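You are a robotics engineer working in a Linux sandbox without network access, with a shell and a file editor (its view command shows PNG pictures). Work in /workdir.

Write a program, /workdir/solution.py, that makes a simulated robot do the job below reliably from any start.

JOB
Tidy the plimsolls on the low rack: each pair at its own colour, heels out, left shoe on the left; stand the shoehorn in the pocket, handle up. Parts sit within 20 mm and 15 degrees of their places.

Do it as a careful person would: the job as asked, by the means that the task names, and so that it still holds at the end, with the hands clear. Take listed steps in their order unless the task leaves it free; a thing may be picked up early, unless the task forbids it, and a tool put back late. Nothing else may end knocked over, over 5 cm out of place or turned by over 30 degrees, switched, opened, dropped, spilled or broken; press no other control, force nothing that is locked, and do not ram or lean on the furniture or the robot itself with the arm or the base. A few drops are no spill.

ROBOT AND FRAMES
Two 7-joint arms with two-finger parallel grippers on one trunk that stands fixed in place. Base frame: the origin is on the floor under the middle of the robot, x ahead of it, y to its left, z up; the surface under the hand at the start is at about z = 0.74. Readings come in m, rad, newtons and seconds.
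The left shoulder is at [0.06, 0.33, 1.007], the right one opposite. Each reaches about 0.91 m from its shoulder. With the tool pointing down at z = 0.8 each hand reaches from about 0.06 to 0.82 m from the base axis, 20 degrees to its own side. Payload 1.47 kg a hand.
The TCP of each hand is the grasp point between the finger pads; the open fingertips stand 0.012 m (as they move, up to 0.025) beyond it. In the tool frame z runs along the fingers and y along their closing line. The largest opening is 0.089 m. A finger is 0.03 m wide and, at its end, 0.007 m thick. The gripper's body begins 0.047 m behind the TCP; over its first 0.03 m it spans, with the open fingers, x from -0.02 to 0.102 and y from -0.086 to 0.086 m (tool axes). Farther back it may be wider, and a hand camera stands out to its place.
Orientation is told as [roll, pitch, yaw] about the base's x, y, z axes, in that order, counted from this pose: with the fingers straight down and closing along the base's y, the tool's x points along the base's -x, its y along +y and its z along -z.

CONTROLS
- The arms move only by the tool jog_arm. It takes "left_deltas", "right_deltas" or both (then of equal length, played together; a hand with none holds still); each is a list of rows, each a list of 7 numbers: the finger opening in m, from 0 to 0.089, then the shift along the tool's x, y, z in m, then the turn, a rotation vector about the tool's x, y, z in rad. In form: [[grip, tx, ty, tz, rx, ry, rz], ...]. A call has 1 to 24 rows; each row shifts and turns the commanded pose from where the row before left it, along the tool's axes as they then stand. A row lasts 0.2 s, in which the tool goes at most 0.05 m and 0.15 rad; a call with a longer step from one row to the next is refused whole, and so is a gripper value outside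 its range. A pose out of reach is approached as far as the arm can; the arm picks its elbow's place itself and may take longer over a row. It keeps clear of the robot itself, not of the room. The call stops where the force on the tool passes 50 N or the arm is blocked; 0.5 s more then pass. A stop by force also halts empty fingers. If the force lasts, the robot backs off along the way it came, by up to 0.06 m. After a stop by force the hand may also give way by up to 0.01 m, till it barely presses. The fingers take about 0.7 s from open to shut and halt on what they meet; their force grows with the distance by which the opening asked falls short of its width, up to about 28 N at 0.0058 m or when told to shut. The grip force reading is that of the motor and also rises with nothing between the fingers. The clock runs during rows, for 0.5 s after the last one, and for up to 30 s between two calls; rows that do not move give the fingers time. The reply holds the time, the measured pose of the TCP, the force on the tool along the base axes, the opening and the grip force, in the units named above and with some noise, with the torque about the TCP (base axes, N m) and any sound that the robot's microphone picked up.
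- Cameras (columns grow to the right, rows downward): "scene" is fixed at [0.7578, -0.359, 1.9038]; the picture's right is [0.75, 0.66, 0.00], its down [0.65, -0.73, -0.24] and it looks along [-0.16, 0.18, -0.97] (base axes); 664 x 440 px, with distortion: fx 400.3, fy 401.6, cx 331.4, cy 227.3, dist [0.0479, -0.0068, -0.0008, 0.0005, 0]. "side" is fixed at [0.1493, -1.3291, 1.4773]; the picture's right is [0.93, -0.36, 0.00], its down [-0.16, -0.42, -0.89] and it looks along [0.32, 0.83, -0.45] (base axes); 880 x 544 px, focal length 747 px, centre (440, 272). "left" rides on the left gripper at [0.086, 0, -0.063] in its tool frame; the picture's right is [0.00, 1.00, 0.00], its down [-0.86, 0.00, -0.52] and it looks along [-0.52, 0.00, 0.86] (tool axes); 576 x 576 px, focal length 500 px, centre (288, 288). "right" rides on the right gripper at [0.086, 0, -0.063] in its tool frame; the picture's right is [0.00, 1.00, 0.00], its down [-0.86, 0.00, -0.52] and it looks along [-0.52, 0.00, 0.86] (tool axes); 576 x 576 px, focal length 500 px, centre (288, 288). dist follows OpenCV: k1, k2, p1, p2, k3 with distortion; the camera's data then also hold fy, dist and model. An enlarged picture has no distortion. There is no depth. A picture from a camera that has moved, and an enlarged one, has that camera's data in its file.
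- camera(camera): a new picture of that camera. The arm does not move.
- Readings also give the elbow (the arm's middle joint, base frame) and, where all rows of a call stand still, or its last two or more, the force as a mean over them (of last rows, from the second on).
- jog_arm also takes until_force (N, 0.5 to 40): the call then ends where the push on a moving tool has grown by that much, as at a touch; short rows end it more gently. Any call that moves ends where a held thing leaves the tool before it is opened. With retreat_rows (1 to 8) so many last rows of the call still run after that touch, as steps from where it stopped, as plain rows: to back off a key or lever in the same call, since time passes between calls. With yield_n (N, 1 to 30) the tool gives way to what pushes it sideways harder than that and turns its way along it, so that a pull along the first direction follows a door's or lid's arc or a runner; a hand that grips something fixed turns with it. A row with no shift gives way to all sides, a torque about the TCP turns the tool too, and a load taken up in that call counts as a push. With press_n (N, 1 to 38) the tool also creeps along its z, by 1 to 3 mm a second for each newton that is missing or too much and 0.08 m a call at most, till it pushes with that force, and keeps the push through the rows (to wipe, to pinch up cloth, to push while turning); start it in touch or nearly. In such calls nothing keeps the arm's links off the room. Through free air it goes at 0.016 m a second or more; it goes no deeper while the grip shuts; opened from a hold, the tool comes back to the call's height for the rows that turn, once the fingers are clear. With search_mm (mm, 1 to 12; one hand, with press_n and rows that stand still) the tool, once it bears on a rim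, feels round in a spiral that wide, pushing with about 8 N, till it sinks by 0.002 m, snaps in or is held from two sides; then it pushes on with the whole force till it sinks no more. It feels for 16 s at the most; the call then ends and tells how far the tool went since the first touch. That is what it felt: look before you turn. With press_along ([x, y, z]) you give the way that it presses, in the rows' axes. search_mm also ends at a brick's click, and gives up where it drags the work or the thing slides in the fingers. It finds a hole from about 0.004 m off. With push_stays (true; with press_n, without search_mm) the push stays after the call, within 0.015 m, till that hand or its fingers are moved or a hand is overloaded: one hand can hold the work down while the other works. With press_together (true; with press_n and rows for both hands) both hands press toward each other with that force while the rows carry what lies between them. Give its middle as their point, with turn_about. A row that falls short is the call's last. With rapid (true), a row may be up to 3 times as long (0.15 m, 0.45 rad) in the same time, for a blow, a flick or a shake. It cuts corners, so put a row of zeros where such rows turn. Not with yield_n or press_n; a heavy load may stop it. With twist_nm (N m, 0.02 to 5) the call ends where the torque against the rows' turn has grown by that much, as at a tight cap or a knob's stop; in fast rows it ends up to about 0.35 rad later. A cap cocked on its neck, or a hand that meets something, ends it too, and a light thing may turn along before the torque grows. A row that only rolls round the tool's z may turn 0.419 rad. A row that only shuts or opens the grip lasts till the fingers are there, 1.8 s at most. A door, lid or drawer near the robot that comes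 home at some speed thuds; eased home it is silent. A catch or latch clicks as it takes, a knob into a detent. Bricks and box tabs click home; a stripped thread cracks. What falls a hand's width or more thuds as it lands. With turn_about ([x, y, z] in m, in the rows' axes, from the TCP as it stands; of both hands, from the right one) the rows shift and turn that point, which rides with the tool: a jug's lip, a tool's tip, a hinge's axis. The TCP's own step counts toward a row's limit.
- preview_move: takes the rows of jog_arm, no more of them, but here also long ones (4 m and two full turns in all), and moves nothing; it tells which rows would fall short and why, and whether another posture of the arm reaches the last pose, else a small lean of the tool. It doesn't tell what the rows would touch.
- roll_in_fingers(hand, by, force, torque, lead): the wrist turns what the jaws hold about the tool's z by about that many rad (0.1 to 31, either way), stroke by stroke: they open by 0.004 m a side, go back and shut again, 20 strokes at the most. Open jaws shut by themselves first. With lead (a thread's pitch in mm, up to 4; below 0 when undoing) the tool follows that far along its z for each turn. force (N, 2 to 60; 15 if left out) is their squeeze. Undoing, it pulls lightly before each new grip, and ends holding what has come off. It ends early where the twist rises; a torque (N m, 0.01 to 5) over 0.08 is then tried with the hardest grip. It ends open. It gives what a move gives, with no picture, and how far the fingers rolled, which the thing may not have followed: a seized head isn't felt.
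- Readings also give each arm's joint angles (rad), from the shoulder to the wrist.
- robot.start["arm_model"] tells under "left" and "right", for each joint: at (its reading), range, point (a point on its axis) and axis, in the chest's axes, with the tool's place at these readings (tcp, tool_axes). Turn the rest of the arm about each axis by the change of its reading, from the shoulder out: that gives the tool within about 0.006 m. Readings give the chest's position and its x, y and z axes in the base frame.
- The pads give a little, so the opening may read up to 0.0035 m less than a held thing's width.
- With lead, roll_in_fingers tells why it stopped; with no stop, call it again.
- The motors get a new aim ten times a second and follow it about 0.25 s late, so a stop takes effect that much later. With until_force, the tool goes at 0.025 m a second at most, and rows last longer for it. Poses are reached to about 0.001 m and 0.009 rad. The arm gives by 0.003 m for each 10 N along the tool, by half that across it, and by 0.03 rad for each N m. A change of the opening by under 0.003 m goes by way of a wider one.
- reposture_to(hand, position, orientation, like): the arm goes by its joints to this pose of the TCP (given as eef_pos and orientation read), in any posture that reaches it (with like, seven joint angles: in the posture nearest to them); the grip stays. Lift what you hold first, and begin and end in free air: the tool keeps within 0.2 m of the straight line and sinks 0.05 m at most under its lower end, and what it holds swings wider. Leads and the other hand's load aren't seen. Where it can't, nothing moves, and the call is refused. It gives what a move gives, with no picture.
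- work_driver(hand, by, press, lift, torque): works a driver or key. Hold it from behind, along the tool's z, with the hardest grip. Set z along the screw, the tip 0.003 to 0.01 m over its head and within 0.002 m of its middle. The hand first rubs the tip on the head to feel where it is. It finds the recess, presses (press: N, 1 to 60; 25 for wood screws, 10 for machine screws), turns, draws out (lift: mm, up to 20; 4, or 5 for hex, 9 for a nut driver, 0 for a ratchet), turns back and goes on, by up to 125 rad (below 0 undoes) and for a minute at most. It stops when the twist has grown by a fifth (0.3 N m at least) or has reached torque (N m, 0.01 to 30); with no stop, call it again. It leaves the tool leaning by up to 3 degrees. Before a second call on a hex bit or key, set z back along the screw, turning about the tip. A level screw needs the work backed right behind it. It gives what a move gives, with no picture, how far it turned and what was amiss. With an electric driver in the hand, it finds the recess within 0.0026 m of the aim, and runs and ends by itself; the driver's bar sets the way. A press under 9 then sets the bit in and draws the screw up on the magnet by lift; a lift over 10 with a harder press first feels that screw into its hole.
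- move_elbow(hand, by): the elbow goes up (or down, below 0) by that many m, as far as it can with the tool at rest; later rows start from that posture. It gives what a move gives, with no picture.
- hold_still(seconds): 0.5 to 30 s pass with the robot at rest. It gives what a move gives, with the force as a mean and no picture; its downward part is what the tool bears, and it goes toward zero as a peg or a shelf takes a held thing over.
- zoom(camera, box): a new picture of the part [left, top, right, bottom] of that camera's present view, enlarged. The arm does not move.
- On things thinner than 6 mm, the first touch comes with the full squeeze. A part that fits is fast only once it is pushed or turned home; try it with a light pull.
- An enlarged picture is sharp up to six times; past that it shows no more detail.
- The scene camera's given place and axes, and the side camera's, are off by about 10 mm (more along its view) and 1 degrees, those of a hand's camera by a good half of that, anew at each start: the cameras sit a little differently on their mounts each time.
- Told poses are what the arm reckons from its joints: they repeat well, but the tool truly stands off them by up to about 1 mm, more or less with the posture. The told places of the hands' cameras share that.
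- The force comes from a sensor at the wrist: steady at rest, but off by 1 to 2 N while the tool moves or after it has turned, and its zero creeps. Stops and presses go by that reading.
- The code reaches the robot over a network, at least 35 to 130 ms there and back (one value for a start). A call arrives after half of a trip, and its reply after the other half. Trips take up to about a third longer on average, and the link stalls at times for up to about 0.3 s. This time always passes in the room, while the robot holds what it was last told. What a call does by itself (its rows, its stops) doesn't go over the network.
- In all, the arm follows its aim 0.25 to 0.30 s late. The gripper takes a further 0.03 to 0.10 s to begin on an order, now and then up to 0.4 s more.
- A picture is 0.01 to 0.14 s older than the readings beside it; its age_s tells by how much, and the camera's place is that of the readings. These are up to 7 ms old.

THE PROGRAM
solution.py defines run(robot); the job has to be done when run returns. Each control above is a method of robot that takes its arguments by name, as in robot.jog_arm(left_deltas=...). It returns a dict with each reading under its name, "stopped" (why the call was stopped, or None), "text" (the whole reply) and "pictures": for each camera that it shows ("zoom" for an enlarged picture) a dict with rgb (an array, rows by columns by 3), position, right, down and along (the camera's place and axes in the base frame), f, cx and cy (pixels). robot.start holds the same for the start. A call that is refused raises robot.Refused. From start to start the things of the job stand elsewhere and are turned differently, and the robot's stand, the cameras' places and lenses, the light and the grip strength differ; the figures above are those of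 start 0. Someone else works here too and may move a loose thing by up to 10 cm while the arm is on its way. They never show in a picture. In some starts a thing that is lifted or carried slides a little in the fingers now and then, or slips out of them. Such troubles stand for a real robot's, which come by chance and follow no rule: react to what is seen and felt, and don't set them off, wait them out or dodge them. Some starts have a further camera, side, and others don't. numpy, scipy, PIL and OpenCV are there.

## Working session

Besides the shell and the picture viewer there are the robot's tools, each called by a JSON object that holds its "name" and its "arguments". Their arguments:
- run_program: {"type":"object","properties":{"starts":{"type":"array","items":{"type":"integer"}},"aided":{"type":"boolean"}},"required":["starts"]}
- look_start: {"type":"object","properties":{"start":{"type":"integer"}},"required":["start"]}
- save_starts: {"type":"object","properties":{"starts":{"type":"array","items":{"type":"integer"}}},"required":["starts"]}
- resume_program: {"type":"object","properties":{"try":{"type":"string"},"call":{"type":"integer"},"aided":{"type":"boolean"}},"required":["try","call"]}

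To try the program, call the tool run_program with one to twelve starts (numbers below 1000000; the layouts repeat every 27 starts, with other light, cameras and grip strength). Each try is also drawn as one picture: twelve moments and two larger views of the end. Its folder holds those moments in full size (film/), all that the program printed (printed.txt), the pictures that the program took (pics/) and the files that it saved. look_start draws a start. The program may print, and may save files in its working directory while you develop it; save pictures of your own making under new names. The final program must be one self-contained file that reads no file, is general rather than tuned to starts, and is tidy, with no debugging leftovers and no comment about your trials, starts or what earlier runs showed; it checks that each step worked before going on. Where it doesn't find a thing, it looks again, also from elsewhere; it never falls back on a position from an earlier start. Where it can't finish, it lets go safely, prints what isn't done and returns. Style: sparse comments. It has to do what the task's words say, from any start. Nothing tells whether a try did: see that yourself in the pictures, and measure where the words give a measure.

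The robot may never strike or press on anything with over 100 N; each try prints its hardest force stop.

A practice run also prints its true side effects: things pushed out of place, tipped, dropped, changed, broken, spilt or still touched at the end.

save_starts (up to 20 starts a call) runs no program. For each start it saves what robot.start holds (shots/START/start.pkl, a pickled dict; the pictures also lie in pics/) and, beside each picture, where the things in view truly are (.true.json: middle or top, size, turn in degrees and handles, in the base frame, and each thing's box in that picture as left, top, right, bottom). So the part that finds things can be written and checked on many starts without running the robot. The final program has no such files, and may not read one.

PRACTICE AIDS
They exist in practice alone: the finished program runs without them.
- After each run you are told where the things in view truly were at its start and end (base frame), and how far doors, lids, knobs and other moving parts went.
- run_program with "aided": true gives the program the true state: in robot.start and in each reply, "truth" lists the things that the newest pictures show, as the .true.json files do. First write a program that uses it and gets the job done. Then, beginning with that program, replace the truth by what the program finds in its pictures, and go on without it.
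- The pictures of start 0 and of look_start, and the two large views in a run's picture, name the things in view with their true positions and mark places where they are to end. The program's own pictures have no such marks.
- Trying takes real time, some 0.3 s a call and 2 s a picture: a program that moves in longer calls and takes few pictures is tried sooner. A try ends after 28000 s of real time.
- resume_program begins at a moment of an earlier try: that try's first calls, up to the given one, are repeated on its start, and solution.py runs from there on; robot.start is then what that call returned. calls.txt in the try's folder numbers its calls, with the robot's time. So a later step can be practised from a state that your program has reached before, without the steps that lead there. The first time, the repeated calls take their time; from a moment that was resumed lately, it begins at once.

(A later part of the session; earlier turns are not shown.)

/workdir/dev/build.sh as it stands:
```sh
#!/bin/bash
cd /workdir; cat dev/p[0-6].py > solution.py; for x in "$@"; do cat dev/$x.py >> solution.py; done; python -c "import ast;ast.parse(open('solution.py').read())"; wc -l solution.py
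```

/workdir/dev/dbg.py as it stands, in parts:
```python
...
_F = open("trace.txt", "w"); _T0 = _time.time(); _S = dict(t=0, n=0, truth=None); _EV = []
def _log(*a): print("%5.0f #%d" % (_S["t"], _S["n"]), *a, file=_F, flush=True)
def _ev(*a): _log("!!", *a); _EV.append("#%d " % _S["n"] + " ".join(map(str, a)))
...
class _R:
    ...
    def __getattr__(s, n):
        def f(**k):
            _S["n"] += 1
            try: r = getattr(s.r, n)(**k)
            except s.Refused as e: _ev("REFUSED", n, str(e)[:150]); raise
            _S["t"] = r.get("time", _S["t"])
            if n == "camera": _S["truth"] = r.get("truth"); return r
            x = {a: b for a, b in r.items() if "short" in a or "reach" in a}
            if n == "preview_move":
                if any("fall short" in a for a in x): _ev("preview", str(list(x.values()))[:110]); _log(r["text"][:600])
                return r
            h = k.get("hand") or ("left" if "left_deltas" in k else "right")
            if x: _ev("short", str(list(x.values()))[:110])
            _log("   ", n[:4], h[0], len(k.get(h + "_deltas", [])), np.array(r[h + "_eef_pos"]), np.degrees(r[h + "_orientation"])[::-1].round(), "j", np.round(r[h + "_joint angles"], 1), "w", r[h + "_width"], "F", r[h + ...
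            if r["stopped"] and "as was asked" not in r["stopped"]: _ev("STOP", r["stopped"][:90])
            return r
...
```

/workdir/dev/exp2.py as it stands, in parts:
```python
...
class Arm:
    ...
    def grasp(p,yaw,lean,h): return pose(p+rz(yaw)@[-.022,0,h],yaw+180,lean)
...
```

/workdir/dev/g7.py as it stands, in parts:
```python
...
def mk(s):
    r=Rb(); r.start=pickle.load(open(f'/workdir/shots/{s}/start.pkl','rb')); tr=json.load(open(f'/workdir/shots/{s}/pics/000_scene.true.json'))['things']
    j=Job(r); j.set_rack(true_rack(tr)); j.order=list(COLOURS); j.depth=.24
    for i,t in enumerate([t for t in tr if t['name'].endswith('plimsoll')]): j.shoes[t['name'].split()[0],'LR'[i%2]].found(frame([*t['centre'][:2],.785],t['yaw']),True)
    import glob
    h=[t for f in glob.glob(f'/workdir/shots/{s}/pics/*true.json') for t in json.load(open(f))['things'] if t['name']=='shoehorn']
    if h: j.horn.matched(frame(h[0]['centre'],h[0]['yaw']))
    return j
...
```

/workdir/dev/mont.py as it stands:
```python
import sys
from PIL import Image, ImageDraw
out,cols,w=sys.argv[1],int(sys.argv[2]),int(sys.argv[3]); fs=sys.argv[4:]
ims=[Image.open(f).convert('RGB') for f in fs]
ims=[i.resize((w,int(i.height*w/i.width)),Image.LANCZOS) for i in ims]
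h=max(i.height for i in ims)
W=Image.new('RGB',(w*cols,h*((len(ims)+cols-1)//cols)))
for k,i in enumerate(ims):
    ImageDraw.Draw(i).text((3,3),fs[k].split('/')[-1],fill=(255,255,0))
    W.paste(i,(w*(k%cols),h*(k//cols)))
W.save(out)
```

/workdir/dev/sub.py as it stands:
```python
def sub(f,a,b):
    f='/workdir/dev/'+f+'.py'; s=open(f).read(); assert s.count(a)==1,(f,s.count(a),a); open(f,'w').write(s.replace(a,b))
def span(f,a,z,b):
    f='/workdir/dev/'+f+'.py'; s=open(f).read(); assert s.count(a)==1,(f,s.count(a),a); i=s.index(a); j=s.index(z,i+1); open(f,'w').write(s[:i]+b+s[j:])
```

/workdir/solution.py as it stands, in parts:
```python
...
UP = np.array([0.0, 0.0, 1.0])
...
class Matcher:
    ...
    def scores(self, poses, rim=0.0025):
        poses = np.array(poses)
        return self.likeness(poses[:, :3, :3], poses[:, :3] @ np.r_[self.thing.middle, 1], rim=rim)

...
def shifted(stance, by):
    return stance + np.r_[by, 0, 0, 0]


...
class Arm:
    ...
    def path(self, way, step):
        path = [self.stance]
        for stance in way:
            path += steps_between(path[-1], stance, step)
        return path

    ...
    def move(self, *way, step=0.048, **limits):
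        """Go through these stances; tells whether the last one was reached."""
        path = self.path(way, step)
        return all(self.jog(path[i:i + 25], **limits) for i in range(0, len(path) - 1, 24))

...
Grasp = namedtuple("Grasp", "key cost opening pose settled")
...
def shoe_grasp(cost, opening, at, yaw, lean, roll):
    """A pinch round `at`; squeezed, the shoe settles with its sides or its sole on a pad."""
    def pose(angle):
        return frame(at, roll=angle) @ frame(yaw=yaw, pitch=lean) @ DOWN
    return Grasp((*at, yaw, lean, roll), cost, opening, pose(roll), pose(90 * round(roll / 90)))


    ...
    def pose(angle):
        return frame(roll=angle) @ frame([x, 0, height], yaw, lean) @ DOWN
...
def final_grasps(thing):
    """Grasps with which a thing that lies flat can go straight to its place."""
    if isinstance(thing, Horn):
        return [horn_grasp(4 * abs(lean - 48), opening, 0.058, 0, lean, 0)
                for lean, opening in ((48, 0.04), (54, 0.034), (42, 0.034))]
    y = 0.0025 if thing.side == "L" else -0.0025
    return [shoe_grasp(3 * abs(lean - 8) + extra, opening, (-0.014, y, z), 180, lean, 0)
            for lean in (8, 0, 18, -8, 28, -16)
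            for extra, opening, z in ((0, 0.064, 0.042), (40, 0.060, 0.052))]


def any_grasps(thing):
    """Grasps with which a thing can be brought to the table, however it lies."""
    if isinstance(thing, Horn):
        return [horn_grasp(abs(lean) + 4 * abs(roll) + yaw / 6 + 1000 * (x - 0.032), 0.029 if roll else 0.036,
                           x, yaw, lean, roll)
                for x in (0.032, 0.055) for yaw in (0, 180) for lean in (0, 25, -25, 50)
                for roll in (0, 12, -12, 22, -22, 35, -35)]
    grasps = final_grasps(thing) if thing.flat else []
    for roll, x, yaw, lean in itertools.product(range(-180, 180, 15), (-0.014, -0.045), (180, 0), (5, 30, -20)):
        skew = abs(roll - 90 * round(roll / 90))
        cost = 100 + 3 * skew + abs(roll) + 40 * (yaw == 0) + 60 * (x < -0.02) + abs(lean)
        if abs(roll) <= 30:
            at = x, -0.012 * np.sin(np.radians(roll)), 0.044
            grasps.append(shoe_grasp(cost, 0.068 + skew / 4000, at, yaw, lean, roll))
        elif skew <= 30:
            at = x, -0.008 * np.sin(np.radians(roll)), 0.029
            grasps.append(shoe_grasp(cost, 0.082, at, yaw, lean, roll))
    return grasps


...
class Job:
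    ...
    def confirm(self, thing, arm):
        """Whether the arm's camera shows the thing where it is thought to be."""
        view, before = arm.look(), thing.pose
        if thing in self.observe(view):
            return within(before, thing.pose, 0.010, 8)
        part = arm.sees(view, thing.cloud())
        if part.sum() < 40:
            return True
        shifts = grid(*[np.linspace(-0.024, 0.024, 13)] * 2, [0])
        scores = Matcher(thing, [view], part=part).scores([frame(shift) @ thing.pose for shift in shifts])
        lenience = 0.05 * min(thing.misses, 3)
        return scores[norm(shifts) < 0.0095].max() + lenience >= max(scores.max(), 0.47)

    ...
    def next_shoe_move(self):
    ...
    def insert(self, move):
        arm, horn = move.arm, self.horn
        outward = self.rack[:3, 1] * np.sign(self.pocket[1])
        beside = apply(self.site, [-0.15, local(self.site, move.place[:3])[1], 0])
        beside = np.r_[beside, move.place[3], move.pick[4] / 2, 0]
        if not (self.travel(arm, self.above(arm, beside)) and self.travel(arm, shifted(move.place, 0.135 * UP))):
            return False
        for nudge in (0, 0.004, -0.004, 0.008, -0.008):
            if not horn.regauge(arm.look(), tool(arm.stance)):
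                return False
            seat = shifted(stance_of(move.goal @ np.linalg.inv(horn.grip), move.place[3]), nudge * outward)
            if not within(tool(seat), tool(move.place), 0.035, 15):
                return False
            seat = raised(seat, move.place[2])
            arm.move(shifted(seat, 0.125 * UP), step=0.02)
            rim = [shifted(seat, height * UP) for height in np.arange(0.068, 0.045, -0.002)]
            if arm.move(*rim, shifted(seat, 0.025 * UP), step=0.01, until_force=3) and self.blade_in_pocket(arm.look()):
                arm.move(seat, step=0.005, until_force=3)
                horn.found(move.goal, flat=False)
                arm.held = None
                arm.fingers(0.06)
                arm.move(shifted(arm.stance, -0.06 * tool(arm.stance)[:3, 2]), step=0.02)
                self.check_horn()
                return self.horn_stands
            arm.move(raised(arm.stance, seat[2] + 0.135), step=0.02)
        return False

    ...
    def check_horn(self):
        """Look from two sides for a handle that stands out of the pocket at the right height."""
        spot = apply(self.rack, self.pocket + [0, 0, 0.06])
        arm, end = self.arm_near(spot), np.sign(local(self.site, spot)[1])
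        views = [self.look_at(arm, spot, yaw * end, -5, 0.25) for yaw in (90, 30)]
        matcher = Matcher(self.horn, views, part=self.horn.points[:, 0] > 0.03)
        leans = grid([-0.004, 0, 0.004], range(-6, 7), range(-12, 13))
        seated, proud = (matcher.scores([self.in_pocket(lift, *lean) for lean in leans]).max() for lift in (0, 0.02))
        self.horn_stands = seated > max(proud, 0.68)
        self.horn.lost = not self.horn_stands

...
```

```bash
cd /workdir && python3 - <<'E'
import sys; sys.path.insert(0,'dev')
from sub import *
sub('p5','''    """A pinch round `at`; squeezed, the shoe settles with its sides or its sole on a pad."""
''','''    """A pinch round `at`; squeezed, the shoe settles with its sides or its sole nearly flat on a pad."""
''')
sub('p5','''    return Grasp((*at, yaw, lean, roll), cost, opening, pose(roll), pose(90 * round(roll / 90)))
''','''    square = 90 * round(roll / 90)
    return Grasp((*at, yaw, lean, roll), cost, opening, pose(roll), pose(np.clip(roll, square - 13, square + 13)))
''')
span('p5','    return [shoe_grasp(3 * abs(lean - 8)','def any_grasps','''    holds = [(0, 0.064, (-0.014, y, 0.042), 0), (60, 0.060, (-0.003, y, 0.052), 0),
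             (30, 0.060, (-0.012, y - 0.002, 0.045), 8), (30, 0.060, (-0.012, y + 0.002, 0.045), -8)]
    return [shoe_grasp(cost + 3 * abs(lean - 8), opening, at, 180, lean, roll)
            for lean in (8, 0, 18, -8, 28, -16) for cost, opening, at, roll in holds]


''')
sub('p6','range(-6, 7), range(-12, 13))','np.arange(-12, 13, 1.5), np.arange(-12, 13, 1.5))')
sub('p6','arm.move(seat, step=0.005, until_force=3)','arm.move(shifted(seat, -0.005 * UP), step=0.002, until_force=2.5)')
sub('p6','lenience = 0.05 * min(thing.misses, 3)','lenience = 0.03 + 0.05 * min(thing.misses, 3)')
sub('p6','max(scores.max(), 0.47)','max(scores.max(), 0.5)')
sub('dbg','''            _S["n"] += 1
            try:''','''            key = "left_deltas" if "left_deltas" in k else "right_deltas"
            if INJECT and n == "jog_arm" and k[key][0][0] == 0 and len(k[key]) > 2 and "until_force" not in k and _RN.random() < INJECT and not _S.get("busy"):
                _S["busy"] = 1; rows = k[key][:_RN.integers(1, len(k[key]) + 1)]; _ev("INJECT", len(rows), len(k[key])); _N["inject"] += 1
                f(**{key: rows}); f(**{key: [[.06] + [0] * 6] * 6}); r = f(**{key: [[.001] + [0] * 6]}); _S["busy"] = 0
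                return r
            _S["n"] += 1
            try:''')
sub('dbg','def _log(','INJECT = 0; _RN = np.random.default_rng()\ndef _log(')
E
dev/build.sh dbg; sed -i 's/^INJECT = 0;/INJECT = 0.13;/' solution.py; cat > /tmp/a.py <<'E'
import sys; sys.path.insert(0,'/workdir/dev')
from g7 import *
j=mk(int(sys.argv[1])); t0=time.time()
for n in range(40):
    m=j.next_shoe_move()
    if not m: break
    m.thing.pose=m.goal; j.active=m.arm
    if m.grasp.key[2]!=.042: print(m.thing.name,m.grasp.key,round(m.cost))
print(n,time.time()-t0)
E
python3 /tmp/a.py 0 & python3 /tmp/a.py 26; wait
```

```text
1511 solution.py
green L plimsoll (-0.012, 0.0005, 0.045, 180, 8, 8) 232
white R plimsoll (-0.012, -0.0005, 0.045, 180, 8, -8) 177
green R plimsoll (-0.012, -0.0005, 0.045, 180, 28, -8) 235
pink L plimsoll (-0.012, 0.0045000000000000005, 0.045, 180, 8, -8) 256
yellow L plimsoll (-0.012, 0.0005, 0.045, 180, 8, 8) 192
16 18.583640336990356
green L plimsoll (-0.012, 0.0005, 0.045, 180, 8, 8) 240
white R plimsoll (-0.012, -0.0005, 0.045, 180, 0, -8) 388
green R plimsoll (-0.014, np.float64(-0.0), 0.044, 0, 30, 0) 450
yellow L plimsoll (-0.012, 0.0045000000000000005, 0.045, 180, 0, -8) 211
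pink L plimsoll (-0.012, 0.0045000000000000005, 0.045, 180, 0, -8) 271
yellow L plimsoll (-0.012, 0.0005, 0.045, 180, 8, 8) 225
17 21.05047297477722
```

{"name": "run_program", "arguments": {"starts": [4,11,15,19,52,24], "aided": true}}

```text
start 4: the program ran to its end; ended at 846 s after 493 calls; force stops 0; side effects: none; picture: runs/014_start4/film.png
truly, at the start (base frame, m): low plimsoll rack middle [0.609, 0.105, 0.806], turned -93.0 degrees; yellow plimsoll middle [0.611, 0.242, 0.819], turned -1.0 degrees; yellow plimsoll middle [0.582, -0.273, 0.819], turned 176.0 degrees; blue plimsoll middle [0.609, 0.337, 0.819], turned 177.0 degrees; blue plimsoll middle [0.616, 0.414, 0.819], turned 175.0 degrees; pink plimsoll middle [0.622, 0.588, 0.819], turned 180.0 degrees; pink plimsoll middle [0.597, -0.007, 0.819], turned -4.0 degrees; green plimsoll middle [0.578, -0.35, 0.819], turned 179.0 degrees; green plimsoll middle [0.625, 0.508, 0.819], turned -1.0 degrees; orange plimsoll middle [0.586, -0.179, 0.819], turned 177.0 degrees; orange plimsoll middle [0.592, -0.101, 0.819], turned 175.0 degrees; white plimsoll middle [0.6, 0.073, 0.818], turned 176.0 degrees; white plimsoll middle [0.607, 0.165, 0.819], turned -5.0 degrees; shoehorn middle [0.416, -0.213, 0.747], turned -98.0 degrees
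truly, at the end (base frame, m): low plimsoll rack middle [0.609, 0.105, 0.806], turned -93.0 degrees; yellow plimsoll middle [0.621, 0.591, 0.819], turned 0.0 degrees; yellow plimsoll middle [0.624, 0.511, 0.819], turned -4.0 degrees; blue plimsoll middle [0.617, 0.418, 0.819], turned -2.0 degrees; blue plimsoll middle [0.614, 0.337, 0.819], turned -4.0 degrees; pink plimsoll middle [0.609, 0.242, 0.819], turned -3.0 degrees; pink plimsoll middle [0.605, 0.165, 0.819], turned -5.0 degrees; green plimsoll middle [0.601, 0.076, 0.819], turned -2.0 degrees; green plimsoll middle [0.597, -0.008, 0.819], turned -6.0 degrees; orange plimsoll middle [0.59, -0.1, 0.819], turned -2.0 degrees; orange plimsoll middle [0.584, -0.182, 0.819], turned -5.0 degrees; white plimsoll middle [0.58, -0.273, 0.818], turned -1.0 degrees; white plimsoll middle [0.574, -0.353, 0.819], turned -5.0 degrees; shoehorn middle [0.58, -0.426, 0.839], turned -89.0 degrees
All plimsolls and the shoehorn are in place.
{'moves': 22, 'inject': 8} real 1147 events 19

start 11: the program ran to its end; ended at 1097 s after 591 calls; force stops 0; side effects: none; picture: runs/014_start11/film.png
truly, at the start (base frame, m): low plimsoll rack middle [0.624, 0.139, 0.806], turned -91.0 degrees; yellow plimsoll middle [0.621, 0.276, 0.819], turned 1.0 degrees; yellow plimsoll middle [0.612, -0.24, 0.819], turned 178.0 degrees; blue plimsoll middle [0.616, 0.37, 0.819], turned 179.0 degrees; blue plimsoll middle [0.619, 0.448, 0.819], turned 177.0 degrees; pink plimsoll middle [0.618, 0.622, 0.819], turned -178.0 degrees; pink plimsoll middle [0.616, 0.026, 0.819], turned -2.0 degrees; green plimsoll middle [0.611, -0.318, 0.819], turned -178.0 degrees; green plimsoll middle [0.624, 0.542,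 0.819], turned 1.0 degrees; orange plimsoll middle [0.612, -0.146, 0.819], turned 179.0 degrees; orange plimsoll middle [0.615, -0.068, 0.819], turned 177.0 degrees; white plimsoll middle [0.617, 0.106, 0.818], turned 178.0 degrees; white plimsoll middle [0.62, 0.198, 0.819], turned -3.0 degrees; shoehorn middle [0.442, -0.243, 0.747], turned -119.0 degrees
truly, at the end (base frame, m): low plimsoll rack middle [0.624, 0.139, 0.806], turned -91.0 degrees; yellow plimsoll middle [0.447, 0.403, 0.774], turned -89.0 degrees; yellow plimsoll middle [0.62, 0.542, 0.819], turned -1.0 degrees; blue plimsoll middle [0.62, 0.448, 0.819], turned 1.0 degrees; blue plimsoll middle [0.619, 0.369, 0.819], turned -2.0 degrees; pink plimsoll middle [0.639, 0.627, 0.804], turned 157.0 degrees; pink plimsoll middle [0.616, 0.197, 0.819], turned -2.0 degrees; green plimsoll middle [0.616, 0.106, 0.819], turned 1.0 degrees; green plimsoll middle [0.616, 0.026, 0.819], turned -2.0 degrees; orange plimsoll middle [0.615, -0.066, 0.819], turned 1.0 degrees; orange plimsoll middle [0.615, -0.152, 0.819], turned -1.0 degrees; white plimsoll middle [0.61, -0.241, 0.818], turned -1.0 degrees; white plimsoll middle [0.611, -0.322, 0.819], turned -1.0 degrees; shoehorn middle [0.622, -0.394, 0.838], turned -77.0 degrees
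Not in place: yellow L plimsoll, pink L plimsoll
{'straighten': 6, 'moves': 18, 'inject': 4} real 1501 events 33

start 15: the program ran to its end; ended at 1421 s after 857 calls; force stops 0; side effects: none; picture: runs/014_start15/film.png
truly, at the start (base frame, m): low plimsoll rack middle [0.559, 0.09, 0.806], turned -87.0 degrees; yellow plimsoll middle [0.546, 0.226, 0.819], turned 5.0 degrees; yellow plimsoll middle [0.571, -0.289, 0.819], turned -178.0 degrees; blue plimsoll middle [0.535, 0.32, 0.819], turned -178.0 degrees; blue plimsoll middle [0.534, 0.398, 0.819], turned -179.0 degrees; pink plimsoll middle [0.522, 0.571, 0.819], turned -175.0 degrees; pink plimsoll middle [0.558, -0.024, 0.819], turned 2.0 degrees; green plimsoll middle [0.574, -0.367, 0.819], turned -175.0 degrees; green plimsoll middle [0.533, 0.492, 0.819], turned 5.0 degrees; orange plimsoll middle [0.565, -0.195, 0.819], turned -177.0 degrees; orange plimsoll middle [0.563, -0.118, 0.819], turned -179.0 degrees; white plimsoll middle [0.553, 0.056, 0.818], turned -178.0 degrees; white plimsoll middle [0.551, 0.148, 0.819], turned 1.0 degrees; shoehorn middle [0.358, -0.227, 0.747], turned -83.0 degrees
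truly, at the end (base frame, m): low plimsoll rack middle [0.559, 0.09, 0.806], turned -87.0 degrees; yellow plimsoll middle [0.522, 0.573, 0.819], turned 4.0 degrees; yellow plimsoll middle [0.53, 0.492, 0.819], turned 2.0 degrees; blue plimsoll middle [0.534, 0.399, 0.819], turned 4.0 degrees; blue plimsoll middle [0.538, 0.32, 0.819], turned 1.0 degrees; pink plimsoll middle [0.541, 0.229, 0.819], turned 4.0 degrees; pink plimsoll middle [0.547, 0.148, 0.819], turned 2.0 degrees; green plimsoll middle [0.551, 0.059, 0.819], turned 4.0 degrees; green plimsoll middle [0.556, -0.024, 0.819], turned 1.0 degrees; orange plimsoll middle [0.561, -0.112, 0.819], turned 2.0 degrees; orange plimsoll middle [0.566, -0.195, 0.819], turned 1.0 degrees; white plimsoll middle [0.571, -0.291, 0.818], turned 5.0 degrees; white plimsoll middle [0.576, -0.369, 0.819], turned 3.0 degrees; shoehorn middle [0.581, -0.442, 0.839], turned -80.0 degrees
All plimsolls and the shoehorn are in place.
{'moves': 38, 'inject': 18, 'straighten': 4} real 1996 events 54

start 19: the program ran to its end; ended at 833 s after 497 calls; force stops 0; side effects: plimsoll orange l was dropped, not set down; plimsoll blue l was dropped, not set down; plimsoll yellow r was dropped, not set down; picture: runs/014_start19/film.png
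truly, at the start (base frame, m): low plimsoll rack middle [0.671, -0.018, 0.806], turned -86.0 degrees; yellow plimsoll middle [0.657, 0.119, 0.819], turned 5.0 degrees; yellow plimsoll middle [0.687, -0.396, 0.819], turned -177.0 degrees; blue plimsoll middle [0.645, 0.212, 0.819], turned -177.0 degrees; blue plimsoll middle [0.643, 0.29, 0.819], turned -179.0 degrees; pink plimsoll middle [0.629, 0.464, 0.819], turned -174.0 degrees; pink plimsoll middle [0.671, -0.131, 0.819], turned 2.0 degrees; green plimsoll middle [0.691, -0.474, 0.819], turned -174.0 degrees; green plimsoll middle [0.641, 0.384, 0.819], turned 5.0 degrees; orange plimsoll middle [0.68, -0.303, 0.819], turned -176.0 degrees; orange plimsoll middle [0.677, -0.225, 0.819], turned -179.0 degrees; white plimsoll middle [0.666, -0.051, 0.818], turned -178.0 degrees; white plimsoll middle [0.662, 0.041, 0.819], turned 1.0 degrees; shoehorn middle [0.479, -0.272, 0.747], turned -105.0 degrees
truly, at the end (base frame, m): low plimsoll rack middle [0.671, -0.018, 0.806], turned -86.0 degrees; yellow plimsoll middle [0.632, 0.464, 0.819], turned 5.0 degrees; yellow plimsoll middle [0.637, 0.387, 0.819], turned 2.0 degrees; blue plimsoll middle [0.642, 0.292, 0.819], turned 4.0 degrees; blue plimsoll middle [0.648, 0.213, 0.819], turned 3.0 degrees; pink plimsoll middle [0.656, 0.119, 0.819], turned 4.0 degrees; pink plimsoll middle [0.659, 0.039, 0.819], turned 2.0 degrees; green plimsoll middle [0.665, -0.048, 0.819], turned 5.0 degrees; green plimsoll middle [0.671, -0.134, 0.819], turned 3.0 degrees; orange plimsoll middle [0.675, -0.225, 0.819], turned 4.0 degrees; orange plimsoll middle [0.679, -0.303, 0.819], turned 3.0 degrees; white plimsoll middle [0.686, -0.398, 0.818], turned 4.0 degrees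; white plimsoll middle [0.695, -0.478, 0.819], turned 4.0 degrees; shoehorn middle [0.698, -0.56, 0.839], turned 95.0 degrees
All plimsolls and the shoehorn are in place.
{'straighten': 3, 'moves': 24, 'inject': 10} real 1111 events 22

start 52: the program ran to its end; ended at 1250 s after 697 calls; force stops 0; side effects: none; picture: runs/014_start52/film.png
truly, at the start (base frame, m): low plimsoll rack middle [0.594, -0.126, 0.806], turned 90.0 degrees; yellow plimsoll middle [0.599, -0.263, 0.819], turned -179.0 degrees; yellow plimsoll middle [0.603, 0.253, 0.819], turned -1.0 degrees; blue plimsoll middle [0.605, -0.357, 0.819], turned -1.0 degrees; blue plimsoll middle [0.602, -0.435, 0.819], turned -2.0 degrees; pink plimsoll middle [0.604, -0.609, 0.819], turned 2.0 degrees; pink plimsoll middle [0.601, -0.013, 0.819], turned 178.0 degrees; green plimsoll middle [0.604, 0.331, 0.819], turned 2.0 degrees; green plimsoll middle [0.598, -0.529, 0.819], turned -178.0 degrees; orange plimsoll middle [0.604, 0.159, 0.819], turned 0.0 degrees; orange plimsoll middle [0.601, 0.081, 0.819], turned -2.0 degrees; white plimsoll middle [0.602, -0.093, 0.818], turned -1.0 degrees; white plimsoll middle [0.599, -0.185, 0.819], turned 178.0 degrees; shoehorn middle [0.397, -0.277, 0.747], turned -97.0 degrees
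truly, at the end (base frame, m): low plimsoll rack middle [0.594, -0.126, 0.806], turned 90.0 degrees; yellow plimsoll middle [0.602, -0.61, 0.819], turned -177.0 degrees; yellow plimsoll middle [0.605, -0.532, 0.819], turned 179.0 degrees; blue plimsoll middle [0.603, -0.436, 0.819], turned -179.0 degrees; blue plimsoll middle [0.605, -0.354, 0.819], turned 178.0 degrees; pink plimsoll middle [0.585, -0.256, 0.805], turned -171.0 degrees; pink plimsoll middle [0.601, -0.182, 0.819], turned 179.0 degrees; green plimsoll middle [0.604, -0.094, 0.819], turned -179.0 degrees; green plimsoll middle [0.603, -0.013, 0.819], turned 178.0 degrees; orange plimsoll middle [0.6, 0.077, 0.819], turned 178.0 degrees; orange plimsoll middle [0.602, 0.159, 0.819], turned 178.0 degrees; white plimsoll middle [0.602, 0.254, 0.818], turned -179.0 degrees; white plimsoll middle [0.602, 0.334, 0.819], turned 178.0 degrees; shoehorn middle [0.598, 0.406, 0.839], turned 85.0 degrees
Not in place: pink L plimsoll, green L plimsoll
{'moves': 23, 'inject': 6, 'straighten': 8} real 1685 events 40

start 24: the program ran to its end; ended at 1051 s after 631 calls; force stops 0; side effects: none; picture: runs/014_start24/film.png
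truly, at the start (base frame, m): low plimsoll rack middle [0.663, 0.128, 0.806], turned -94.0 degrees; yellow plimsoll middle [0.666, 0.265, 0.819], turned -2.0 degrees; yellow plimsoll middle [0.632, -0.249, 0.819], turned 175.0 degrees; blue plimsoll middle [0.666, 0.36, 0.819], turned 176.0 degrees; blue plimsoll middle [0.674, 0.437, 0.819], turned 174.0 degrees; pink plimsoll middle [0.682, 0.611, 0.819], turned 179.0 degrees; pink plimsoll middle [0.649, 0.016, 0.819], turned -5.0 degrees; green plimsoll middle [0.626, -0.327, 0.819], turned 179.0 degrees; green plimsoll middle [0.683, 0.531, 0.819], turned -2.0 degrees; orange plimsoll middle [0.636, -0.155, 0.819], turned 176.0 degrees; orange plimsoll middle [0.644, -0.078, 0.819], turned 174.0 degrees; white plimsoll middle [0.654, 0.096, 0.818], turned 175.0 degrees; white plimsoll middle [0.662, 0.188, 0.819], turned -6.0 degrees; shoehorn middle [0.463, -0.173, 0.747], turned -79.0 degrees
truly, at the end (base frame, m): low plimsoll rack middle [0.663, 0.128, 0.806], turned -94.0 degrees; yellow plimsoll middle [0.685, 0.613, 0.819], turned -2.0 degrees; yellow plimsoll middle [0.679, 0.529, 0.819], turned -5.0 degrees; blue plimsoll middle [0.674, 0.439, 0.819], turned -2.0 degrees; blue plimsoll middle [0.667, 0.356, 0.819], turned -6.0 degrees; pink plimsoll middle [0.663, 0.264, 0.819], turned -3.0 degrees; pink plimsoll middle [0.658, 0.187, 0.819], turned -5.0 degrees; green plimsoll middle [0.654, 0.097, 0.819], turned -3.0 degrees; green plimsoll middle [0.647, 0.016, 0.819], turned -5.0 degrees; orange plimsoll middle [0.645, -0.074, 0.819], turned -1.0 degrees; orange plimsoll middle [0.638, -0.155, 0.819], turned -5.0 degrees; white plimsoll middle [0.63, -0.249, 0.818], turned -3.0 degrees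; white plimsoll middle [0.626, -0.33, 0.819], turned -5.0 degrees; shoehorn middle [0.628, -0.403, 0.839], turned -84.0 degrees
All plimsolls and the shoehorn are in place.
{'straighten': 3, 'moves': 31, 'inject': 11} real 1489 events 30
```

```bash
cd /workdir; for s in 11 52; do echo "== $s"; grep -E '!!|MOVE pink L|search' runs/014_start$s/trace.txt | grep -v 'find yellow L\|INSPECT' | cut -c1-165 | head -42; done
python3 dev/mont.py pics/a.png 2 900 $(ls runs/014_start11/film/*.png | tail -1) $(ls runs/014_start52/film/*.png | tail -1); ls runs/014_start11/film
```

```text
== 11
   62 #35   search shoehorn [ 0.461 -0.215  0.748] [ 0.443 -0.243  0.745] y-119 t163 0.85
  182 #96 !! INJECT 2 3
  190 #101 !!   slide white R plimsoll 0 896] y86.0 t2 d[-2.  0. 37.]
  325 #181 !! INJECT 3 3
  366 #206 MOVE pink L plimsoll left [ -0.012   0.005   0.045 180.      0.     -8.   ] cost 266 [-0.005  0.472  0.045] y-177 t0 -> [-0.002  0.126  0.045] y-0 t0 real
  384 #215 !! INJECT 7 24
  402 #226   search pink L plimsoll [0.62  0.553 0.8  ] [0.628 0.602 0.828] y158 t131 0.63
  412 #232   search pink L plimsoll [0.637 0.623 0.807] [0.627 0.603 0.826] y158 t130 0.64
  412 #232 !! find pink L plimsoll True askew [0.004 0.452 0.086] y158 t130 .0 t128 d[-3. -3.  2.]
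  545 #310 !! INJECT 2 3
  567 #321 !! find orange R plimsoll True flat [-0.001 -0.303  0.045] y0 t0 -1.0 t0 d[ 1.  1. -4.]
  627 #354   search pink L plimsoll [0.637 0.624 0.8  ] [0.627 0.603 0.826] y158 t129 0.64
  627 #354 !! find pink L plimsoll True askew [0.004 0.452 0.086] y158 t129 .0 t127 d[-2. -3.  2.]
  666 #373   search pink L plimsoll [0.637 0.624 0.8  ] [0.628 0.602 0.822] y158 t128 0.62
  666 #373 !! find pink L plimsoll True askew [0.005 0.452 0.082] y159 t128 .0 t127 d[ 1. -4. -1.]
  703 #391   search pink L plimsoll [0.64  0.623 0.8  ] [0.628 0.603 0.827] y158 t129 0.64
  703 #391 !! find pink L plimsoll True askew [0.004 0.452 0.087] y159 t129 .0 t127 d[-1. -3.  3.]
  723 #401   search shoehorn [ 0.443 -0.243  0.8  ] [ 0.444 -0.243  0.745] y-119 t25 0.76
  799 #441   search pink L plimsoll [0.638 0.624 0.8  ] [0.628 0.602 0.822] y159 t129 0.63
  799 #441 !! find pink L plimsoll True askew [0.004 0.451 0.082] y159 t129 .0 t127 d[-0. -5. -2.]
  830 #457   search pink L plimsoll [0.639 0.622 0.8  ] [0.627 0.603 0.825] y158 t129 0.64
  830 #457 !! find pink L plimsoll True askew [0.004 0.452 0.085] y159 t129 .0 t127 d[-1. -4.  1.]
  859 #473   search pink L plimsoll [0.638 0.623 0.8  ] [0.627 0.603 0.826] y158 t129 0.64
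  859 #473 !! find pink L plimsoll True askew [0.004 0.452 0.086] y158 t129 .0 t127 d[-1. -3.  2.]
  892 #490   search pink L plimsoll [0.638 0.624 0.8  ] [0.628 0.602 0.825] y158 t130 0.64
  892 #490 !! find pink L plimsoll True askew [0.004 0.452 0.085] y159 t130 .0 t127 d[-1. -4.  0.]
  940 #513   search pink L plimsoll [0.638 0.623 0.8  ] [0.627 0.603 0.825] y158 t130 0.64
  940 #513 !! find pink L plimsoll True askew [0.004 0.452 0.085] y159 t130 .0 t127 d[-1. -4.  0.]
  972 #529   search pink L plimsoll [0.638 0.623 0.8  ] [0.627 0.603 0.825] y158 t130 0.64
  972 #529 !! find pink L plimsoll True askew [0.004 0.452 0.085] y159 t130 .0 t127 d[-1. -4.  1.]
 1001 #545   search pink L plimsoll [0.638 0.623 0.8  ] [0.627 0.603 0.826] y158 t129 0.64
 1001 #545 !! find pink L plimsoll True askew [0.004 0.452 0.086] y159 t129 .0 t127 d[-1. -4.  2.]
 1038 #563   search pink L plimsoll [0.638 0.623 0.8  ] [0.628 0.602 0.824] y158 t129 0.63
 1038 #563 !! find pink L plimsoll True askew [0.005 0.451 0.084] y159 t129 .0 t127 d[ 1. -5. -0.]
 1085 #586 !! short ['row 11 (row 11: joint 1 at its end (1 is at the shoulder); short by 0.001 m and 0.07 rad)']
 1093 #590   search pink L plimsoll [0.64  0.622 0.8  ] [0.628 0.602 0.821] y159 t128 0.63
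 1093 #590 !! find pink L plimsoll True askew [0.005 0.451 0.081] y159 t128 .0 t127 d[ 1. -4. -2.]
== 52
   54 #34   search shoehorn [ 0.399 -0.274  0.748] [ 0.399 -0.277  0.744] y-97 t5 0.86
   77 #45 !!   slide yellow R plimsoll 0 35] y-90.0 t1 d[ 1.  1. -1.]
  162 #95 !! INJECT 5 18
  183 #107   search white R plimsoll [ 0.556 -0.104  0.8  ] [ 0.555 -0.125  0.824] y119 t30 0.47
  201 #115   search white R plimsoll [ 0.564 -0.137  0.851] [ 0.554 -0.124  0.824] y118 t32 0.53
  201 #115 !! find white R plimsoll True askew [-0.046  0.013  0.084] y118 t32 9.0 t30 d[ 3.  2. -4.]
  336 #192 !! pick failed yellow R plimsoll
  346 #197 !! find yellow R plimsoll True flat [-0.171  0.17   0.   ] y-89 t0 89.0 t0 d[ 2.  0. -4.]
  405 #231 MOVE pink L plimsoll right [ -0.012   0.005   0.045 180.      8.     -8.   ] cost 305 [ 0.005 -0.474  0.045] y4 t0 -> [ 0.002 -0.126  0.045] y-180 t0 real
  424 #241 !! short ['row 24 (row 24: joint 1, 3, 7 at its end (1 is at the shoulder); short by 0.012 m and 0.122 rad)']
  428 #243 !! REFUSED reposture_to it found no way there; nothing moved
  429 #244 !! short ['row 1']
  429 #244 !! INJECT 12 15
  456 #257   search pink L plimsoll [ 0.558 -0.3    0.8  ] [ 0.592 -0.286  0.816] y-171 t108 0.6
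  456 #257 !! find pink L plimsoll True askew [-0.009 -0.148  0.076] y-171 t108 .0 t109 d[ 2. -1.  1.]
  468 #264 !! INJECT 3 3
  545 #312 !! INJECT 1 3
  676 #388 !! INJECT 2 3
  689 #397 !! find orange L plimsoll True flat [-0.001  0.215  0.045] y178 t0 78.0 t0 d[-1.  1. -4.]
  716 #413   search pink L plimsoll [ 0.587 -0.257  0.8  ] [ 0.592 -0.286  0.812] y-171 t109 0.58
  716 #413 !! find pink L plimsoll True askew [-0.009 -0.148  0.072] y-171 t109 .0 t109 d[ 3. -1. -4.]
  744 #429   search pink L plimsoll [ 0.588 -0.257  0.8  ] [ 0.592 -0.286  0.812] y-171 t109 0.59
  744 #429 !! find pink L plimsoll True askew [-0.009 -0.148  0.072] y-171 t109 .0 t109 d[ 3. -1. -4.]
  774 #445   search pink L plimsoll [ 0.588 -0.257  0.8  ] [ 0.592 -0.285  0.811] y-171 t108 0.59
  774 #445 !! find pink L plimsoll True askew [-0.009 -0.148  0.071] y-171 t108 .0 t109 d[ 2. -1. -4.]
  798 #456   search shoehorn [ 0.399 -0.277  0.8  ] [ 0.399 -0.277  0.744] y-97 t3 0.88
  820 #467 !! INJECT 11 24
  838 #478   search shoehorn [ 0.428 -0.221  0.8  ] [ 0.429 -0.168  0.744] y-129 t13 0.78
  851 #485   search shoehorn [ 0.429 -0.168  0.744] [ 0.429 -0.168  0.744] y-129 t13 0.82
  892 #506   search shoehorn [ 0.401 -0.09   0.8  ] [ 0.401 -0.089  0.744] y90 t12 0.87
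  960 #544   search pink L plimsoll [ 0.587 -0.257  0.8  ] [ 0.591 -0.286  0.813] y-171 t110 0.59
  960 #544 !! find pink L plimsoll True askew [-0.009 -0.148  0.073] y-171 t110 .0 t109 d[ 3. -2. -3.]
  988 #560   search pink L plimsoll [ 0.588 -0.258  0.8  ] [ 0.592 -0.286  0.811] y-171 t109 0.59
  988 #560 !! find pink L plimsoll True askew [-0.009 -0.148  0.071] y-171 t109 .0 t109 d[ 3. -1. -4.]
 1020 #577   search pink L plimsoll [ 0.588 -0.257  0.8  ] [ 0.592 -0.286  0.811] y-171 t109 0.58
 1020 #577 !! find pink L plimsoll True askew [-0.009 -0.148  0.071] y-171 t109 .0 t109 d[ 3. -1. -4.]
 1054 #595   search pink L plimsoll [ 0.588 -0.257  0.8  ] [ 0.592 -0.285  0.811] y-171 t109 0.58
 1054 #595 !! find pink L plimsoll True askew [-0.009 -0.148  0.071] y-171 t109 .0 t109 d[ 3. -1. -4.]
 1097 #618   search pink L plimsoll [ 0.588 -0.257  0.8  ] [ 0.591 -0.286  0.811] y-171 t109 0.59
 1097 #618 !! find pink L plimsoll True askew [-0.009 -0.148  0.071] y-171 t109 .0 t109 d[ 3. -2. -5.]
 1134 #637   search pink L plimsoll [ 0.588 -0.258  0.8  ] [ 0.592 -0.286  0.811] y-171 t109 0.58
 1134 #637 !! find pink L plimsoll True askew [-0.009 -0.148  0.071] y-171 t109 .0 t109 d[ 3. -1. -5.]
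00_0s.png
01_34s.png
02_75s.png
03_128s.png
04_185s.png
05_263s.png
06_372s.png
07_518s.png
08_675s.png
09_835s.png
10_977s.png
11_1097s.png
```

```bash
cd /workdir && ls && wc -l dev/p*.py dev/dbg.py && cat dev/build.sh && ls runs | tail -20
```

```text
dev
pics
runs
shots
solution.py
start0
tab.py
   75 dev/p0.py
  153 dev/p1.py
  263 dev/p2.py
  141 dev/p3.py
  175 dev/p4.py
   54 dev/p5.py
  574 dev/p6.py
   76 dev/dbg.py
 1511 total
#!/bin/bash
cd /workdir; cat dev/p[0-6].py > solution.py; for x in "$@"; do cat dev/$x.py >> solution.py; done; python -c "import ast;ast.parse(open('solution.py').read())"; wc -l solution.py
009_start1
009_start10
009_start26
010_start0
011_start0
012_start10
012_start12
012_start22
012_start25
012_start26
012_start6
013_start12
013_start2
013_start3
014_start11
014_start15
014_start19
014_start24
014_start4
014_start52
```

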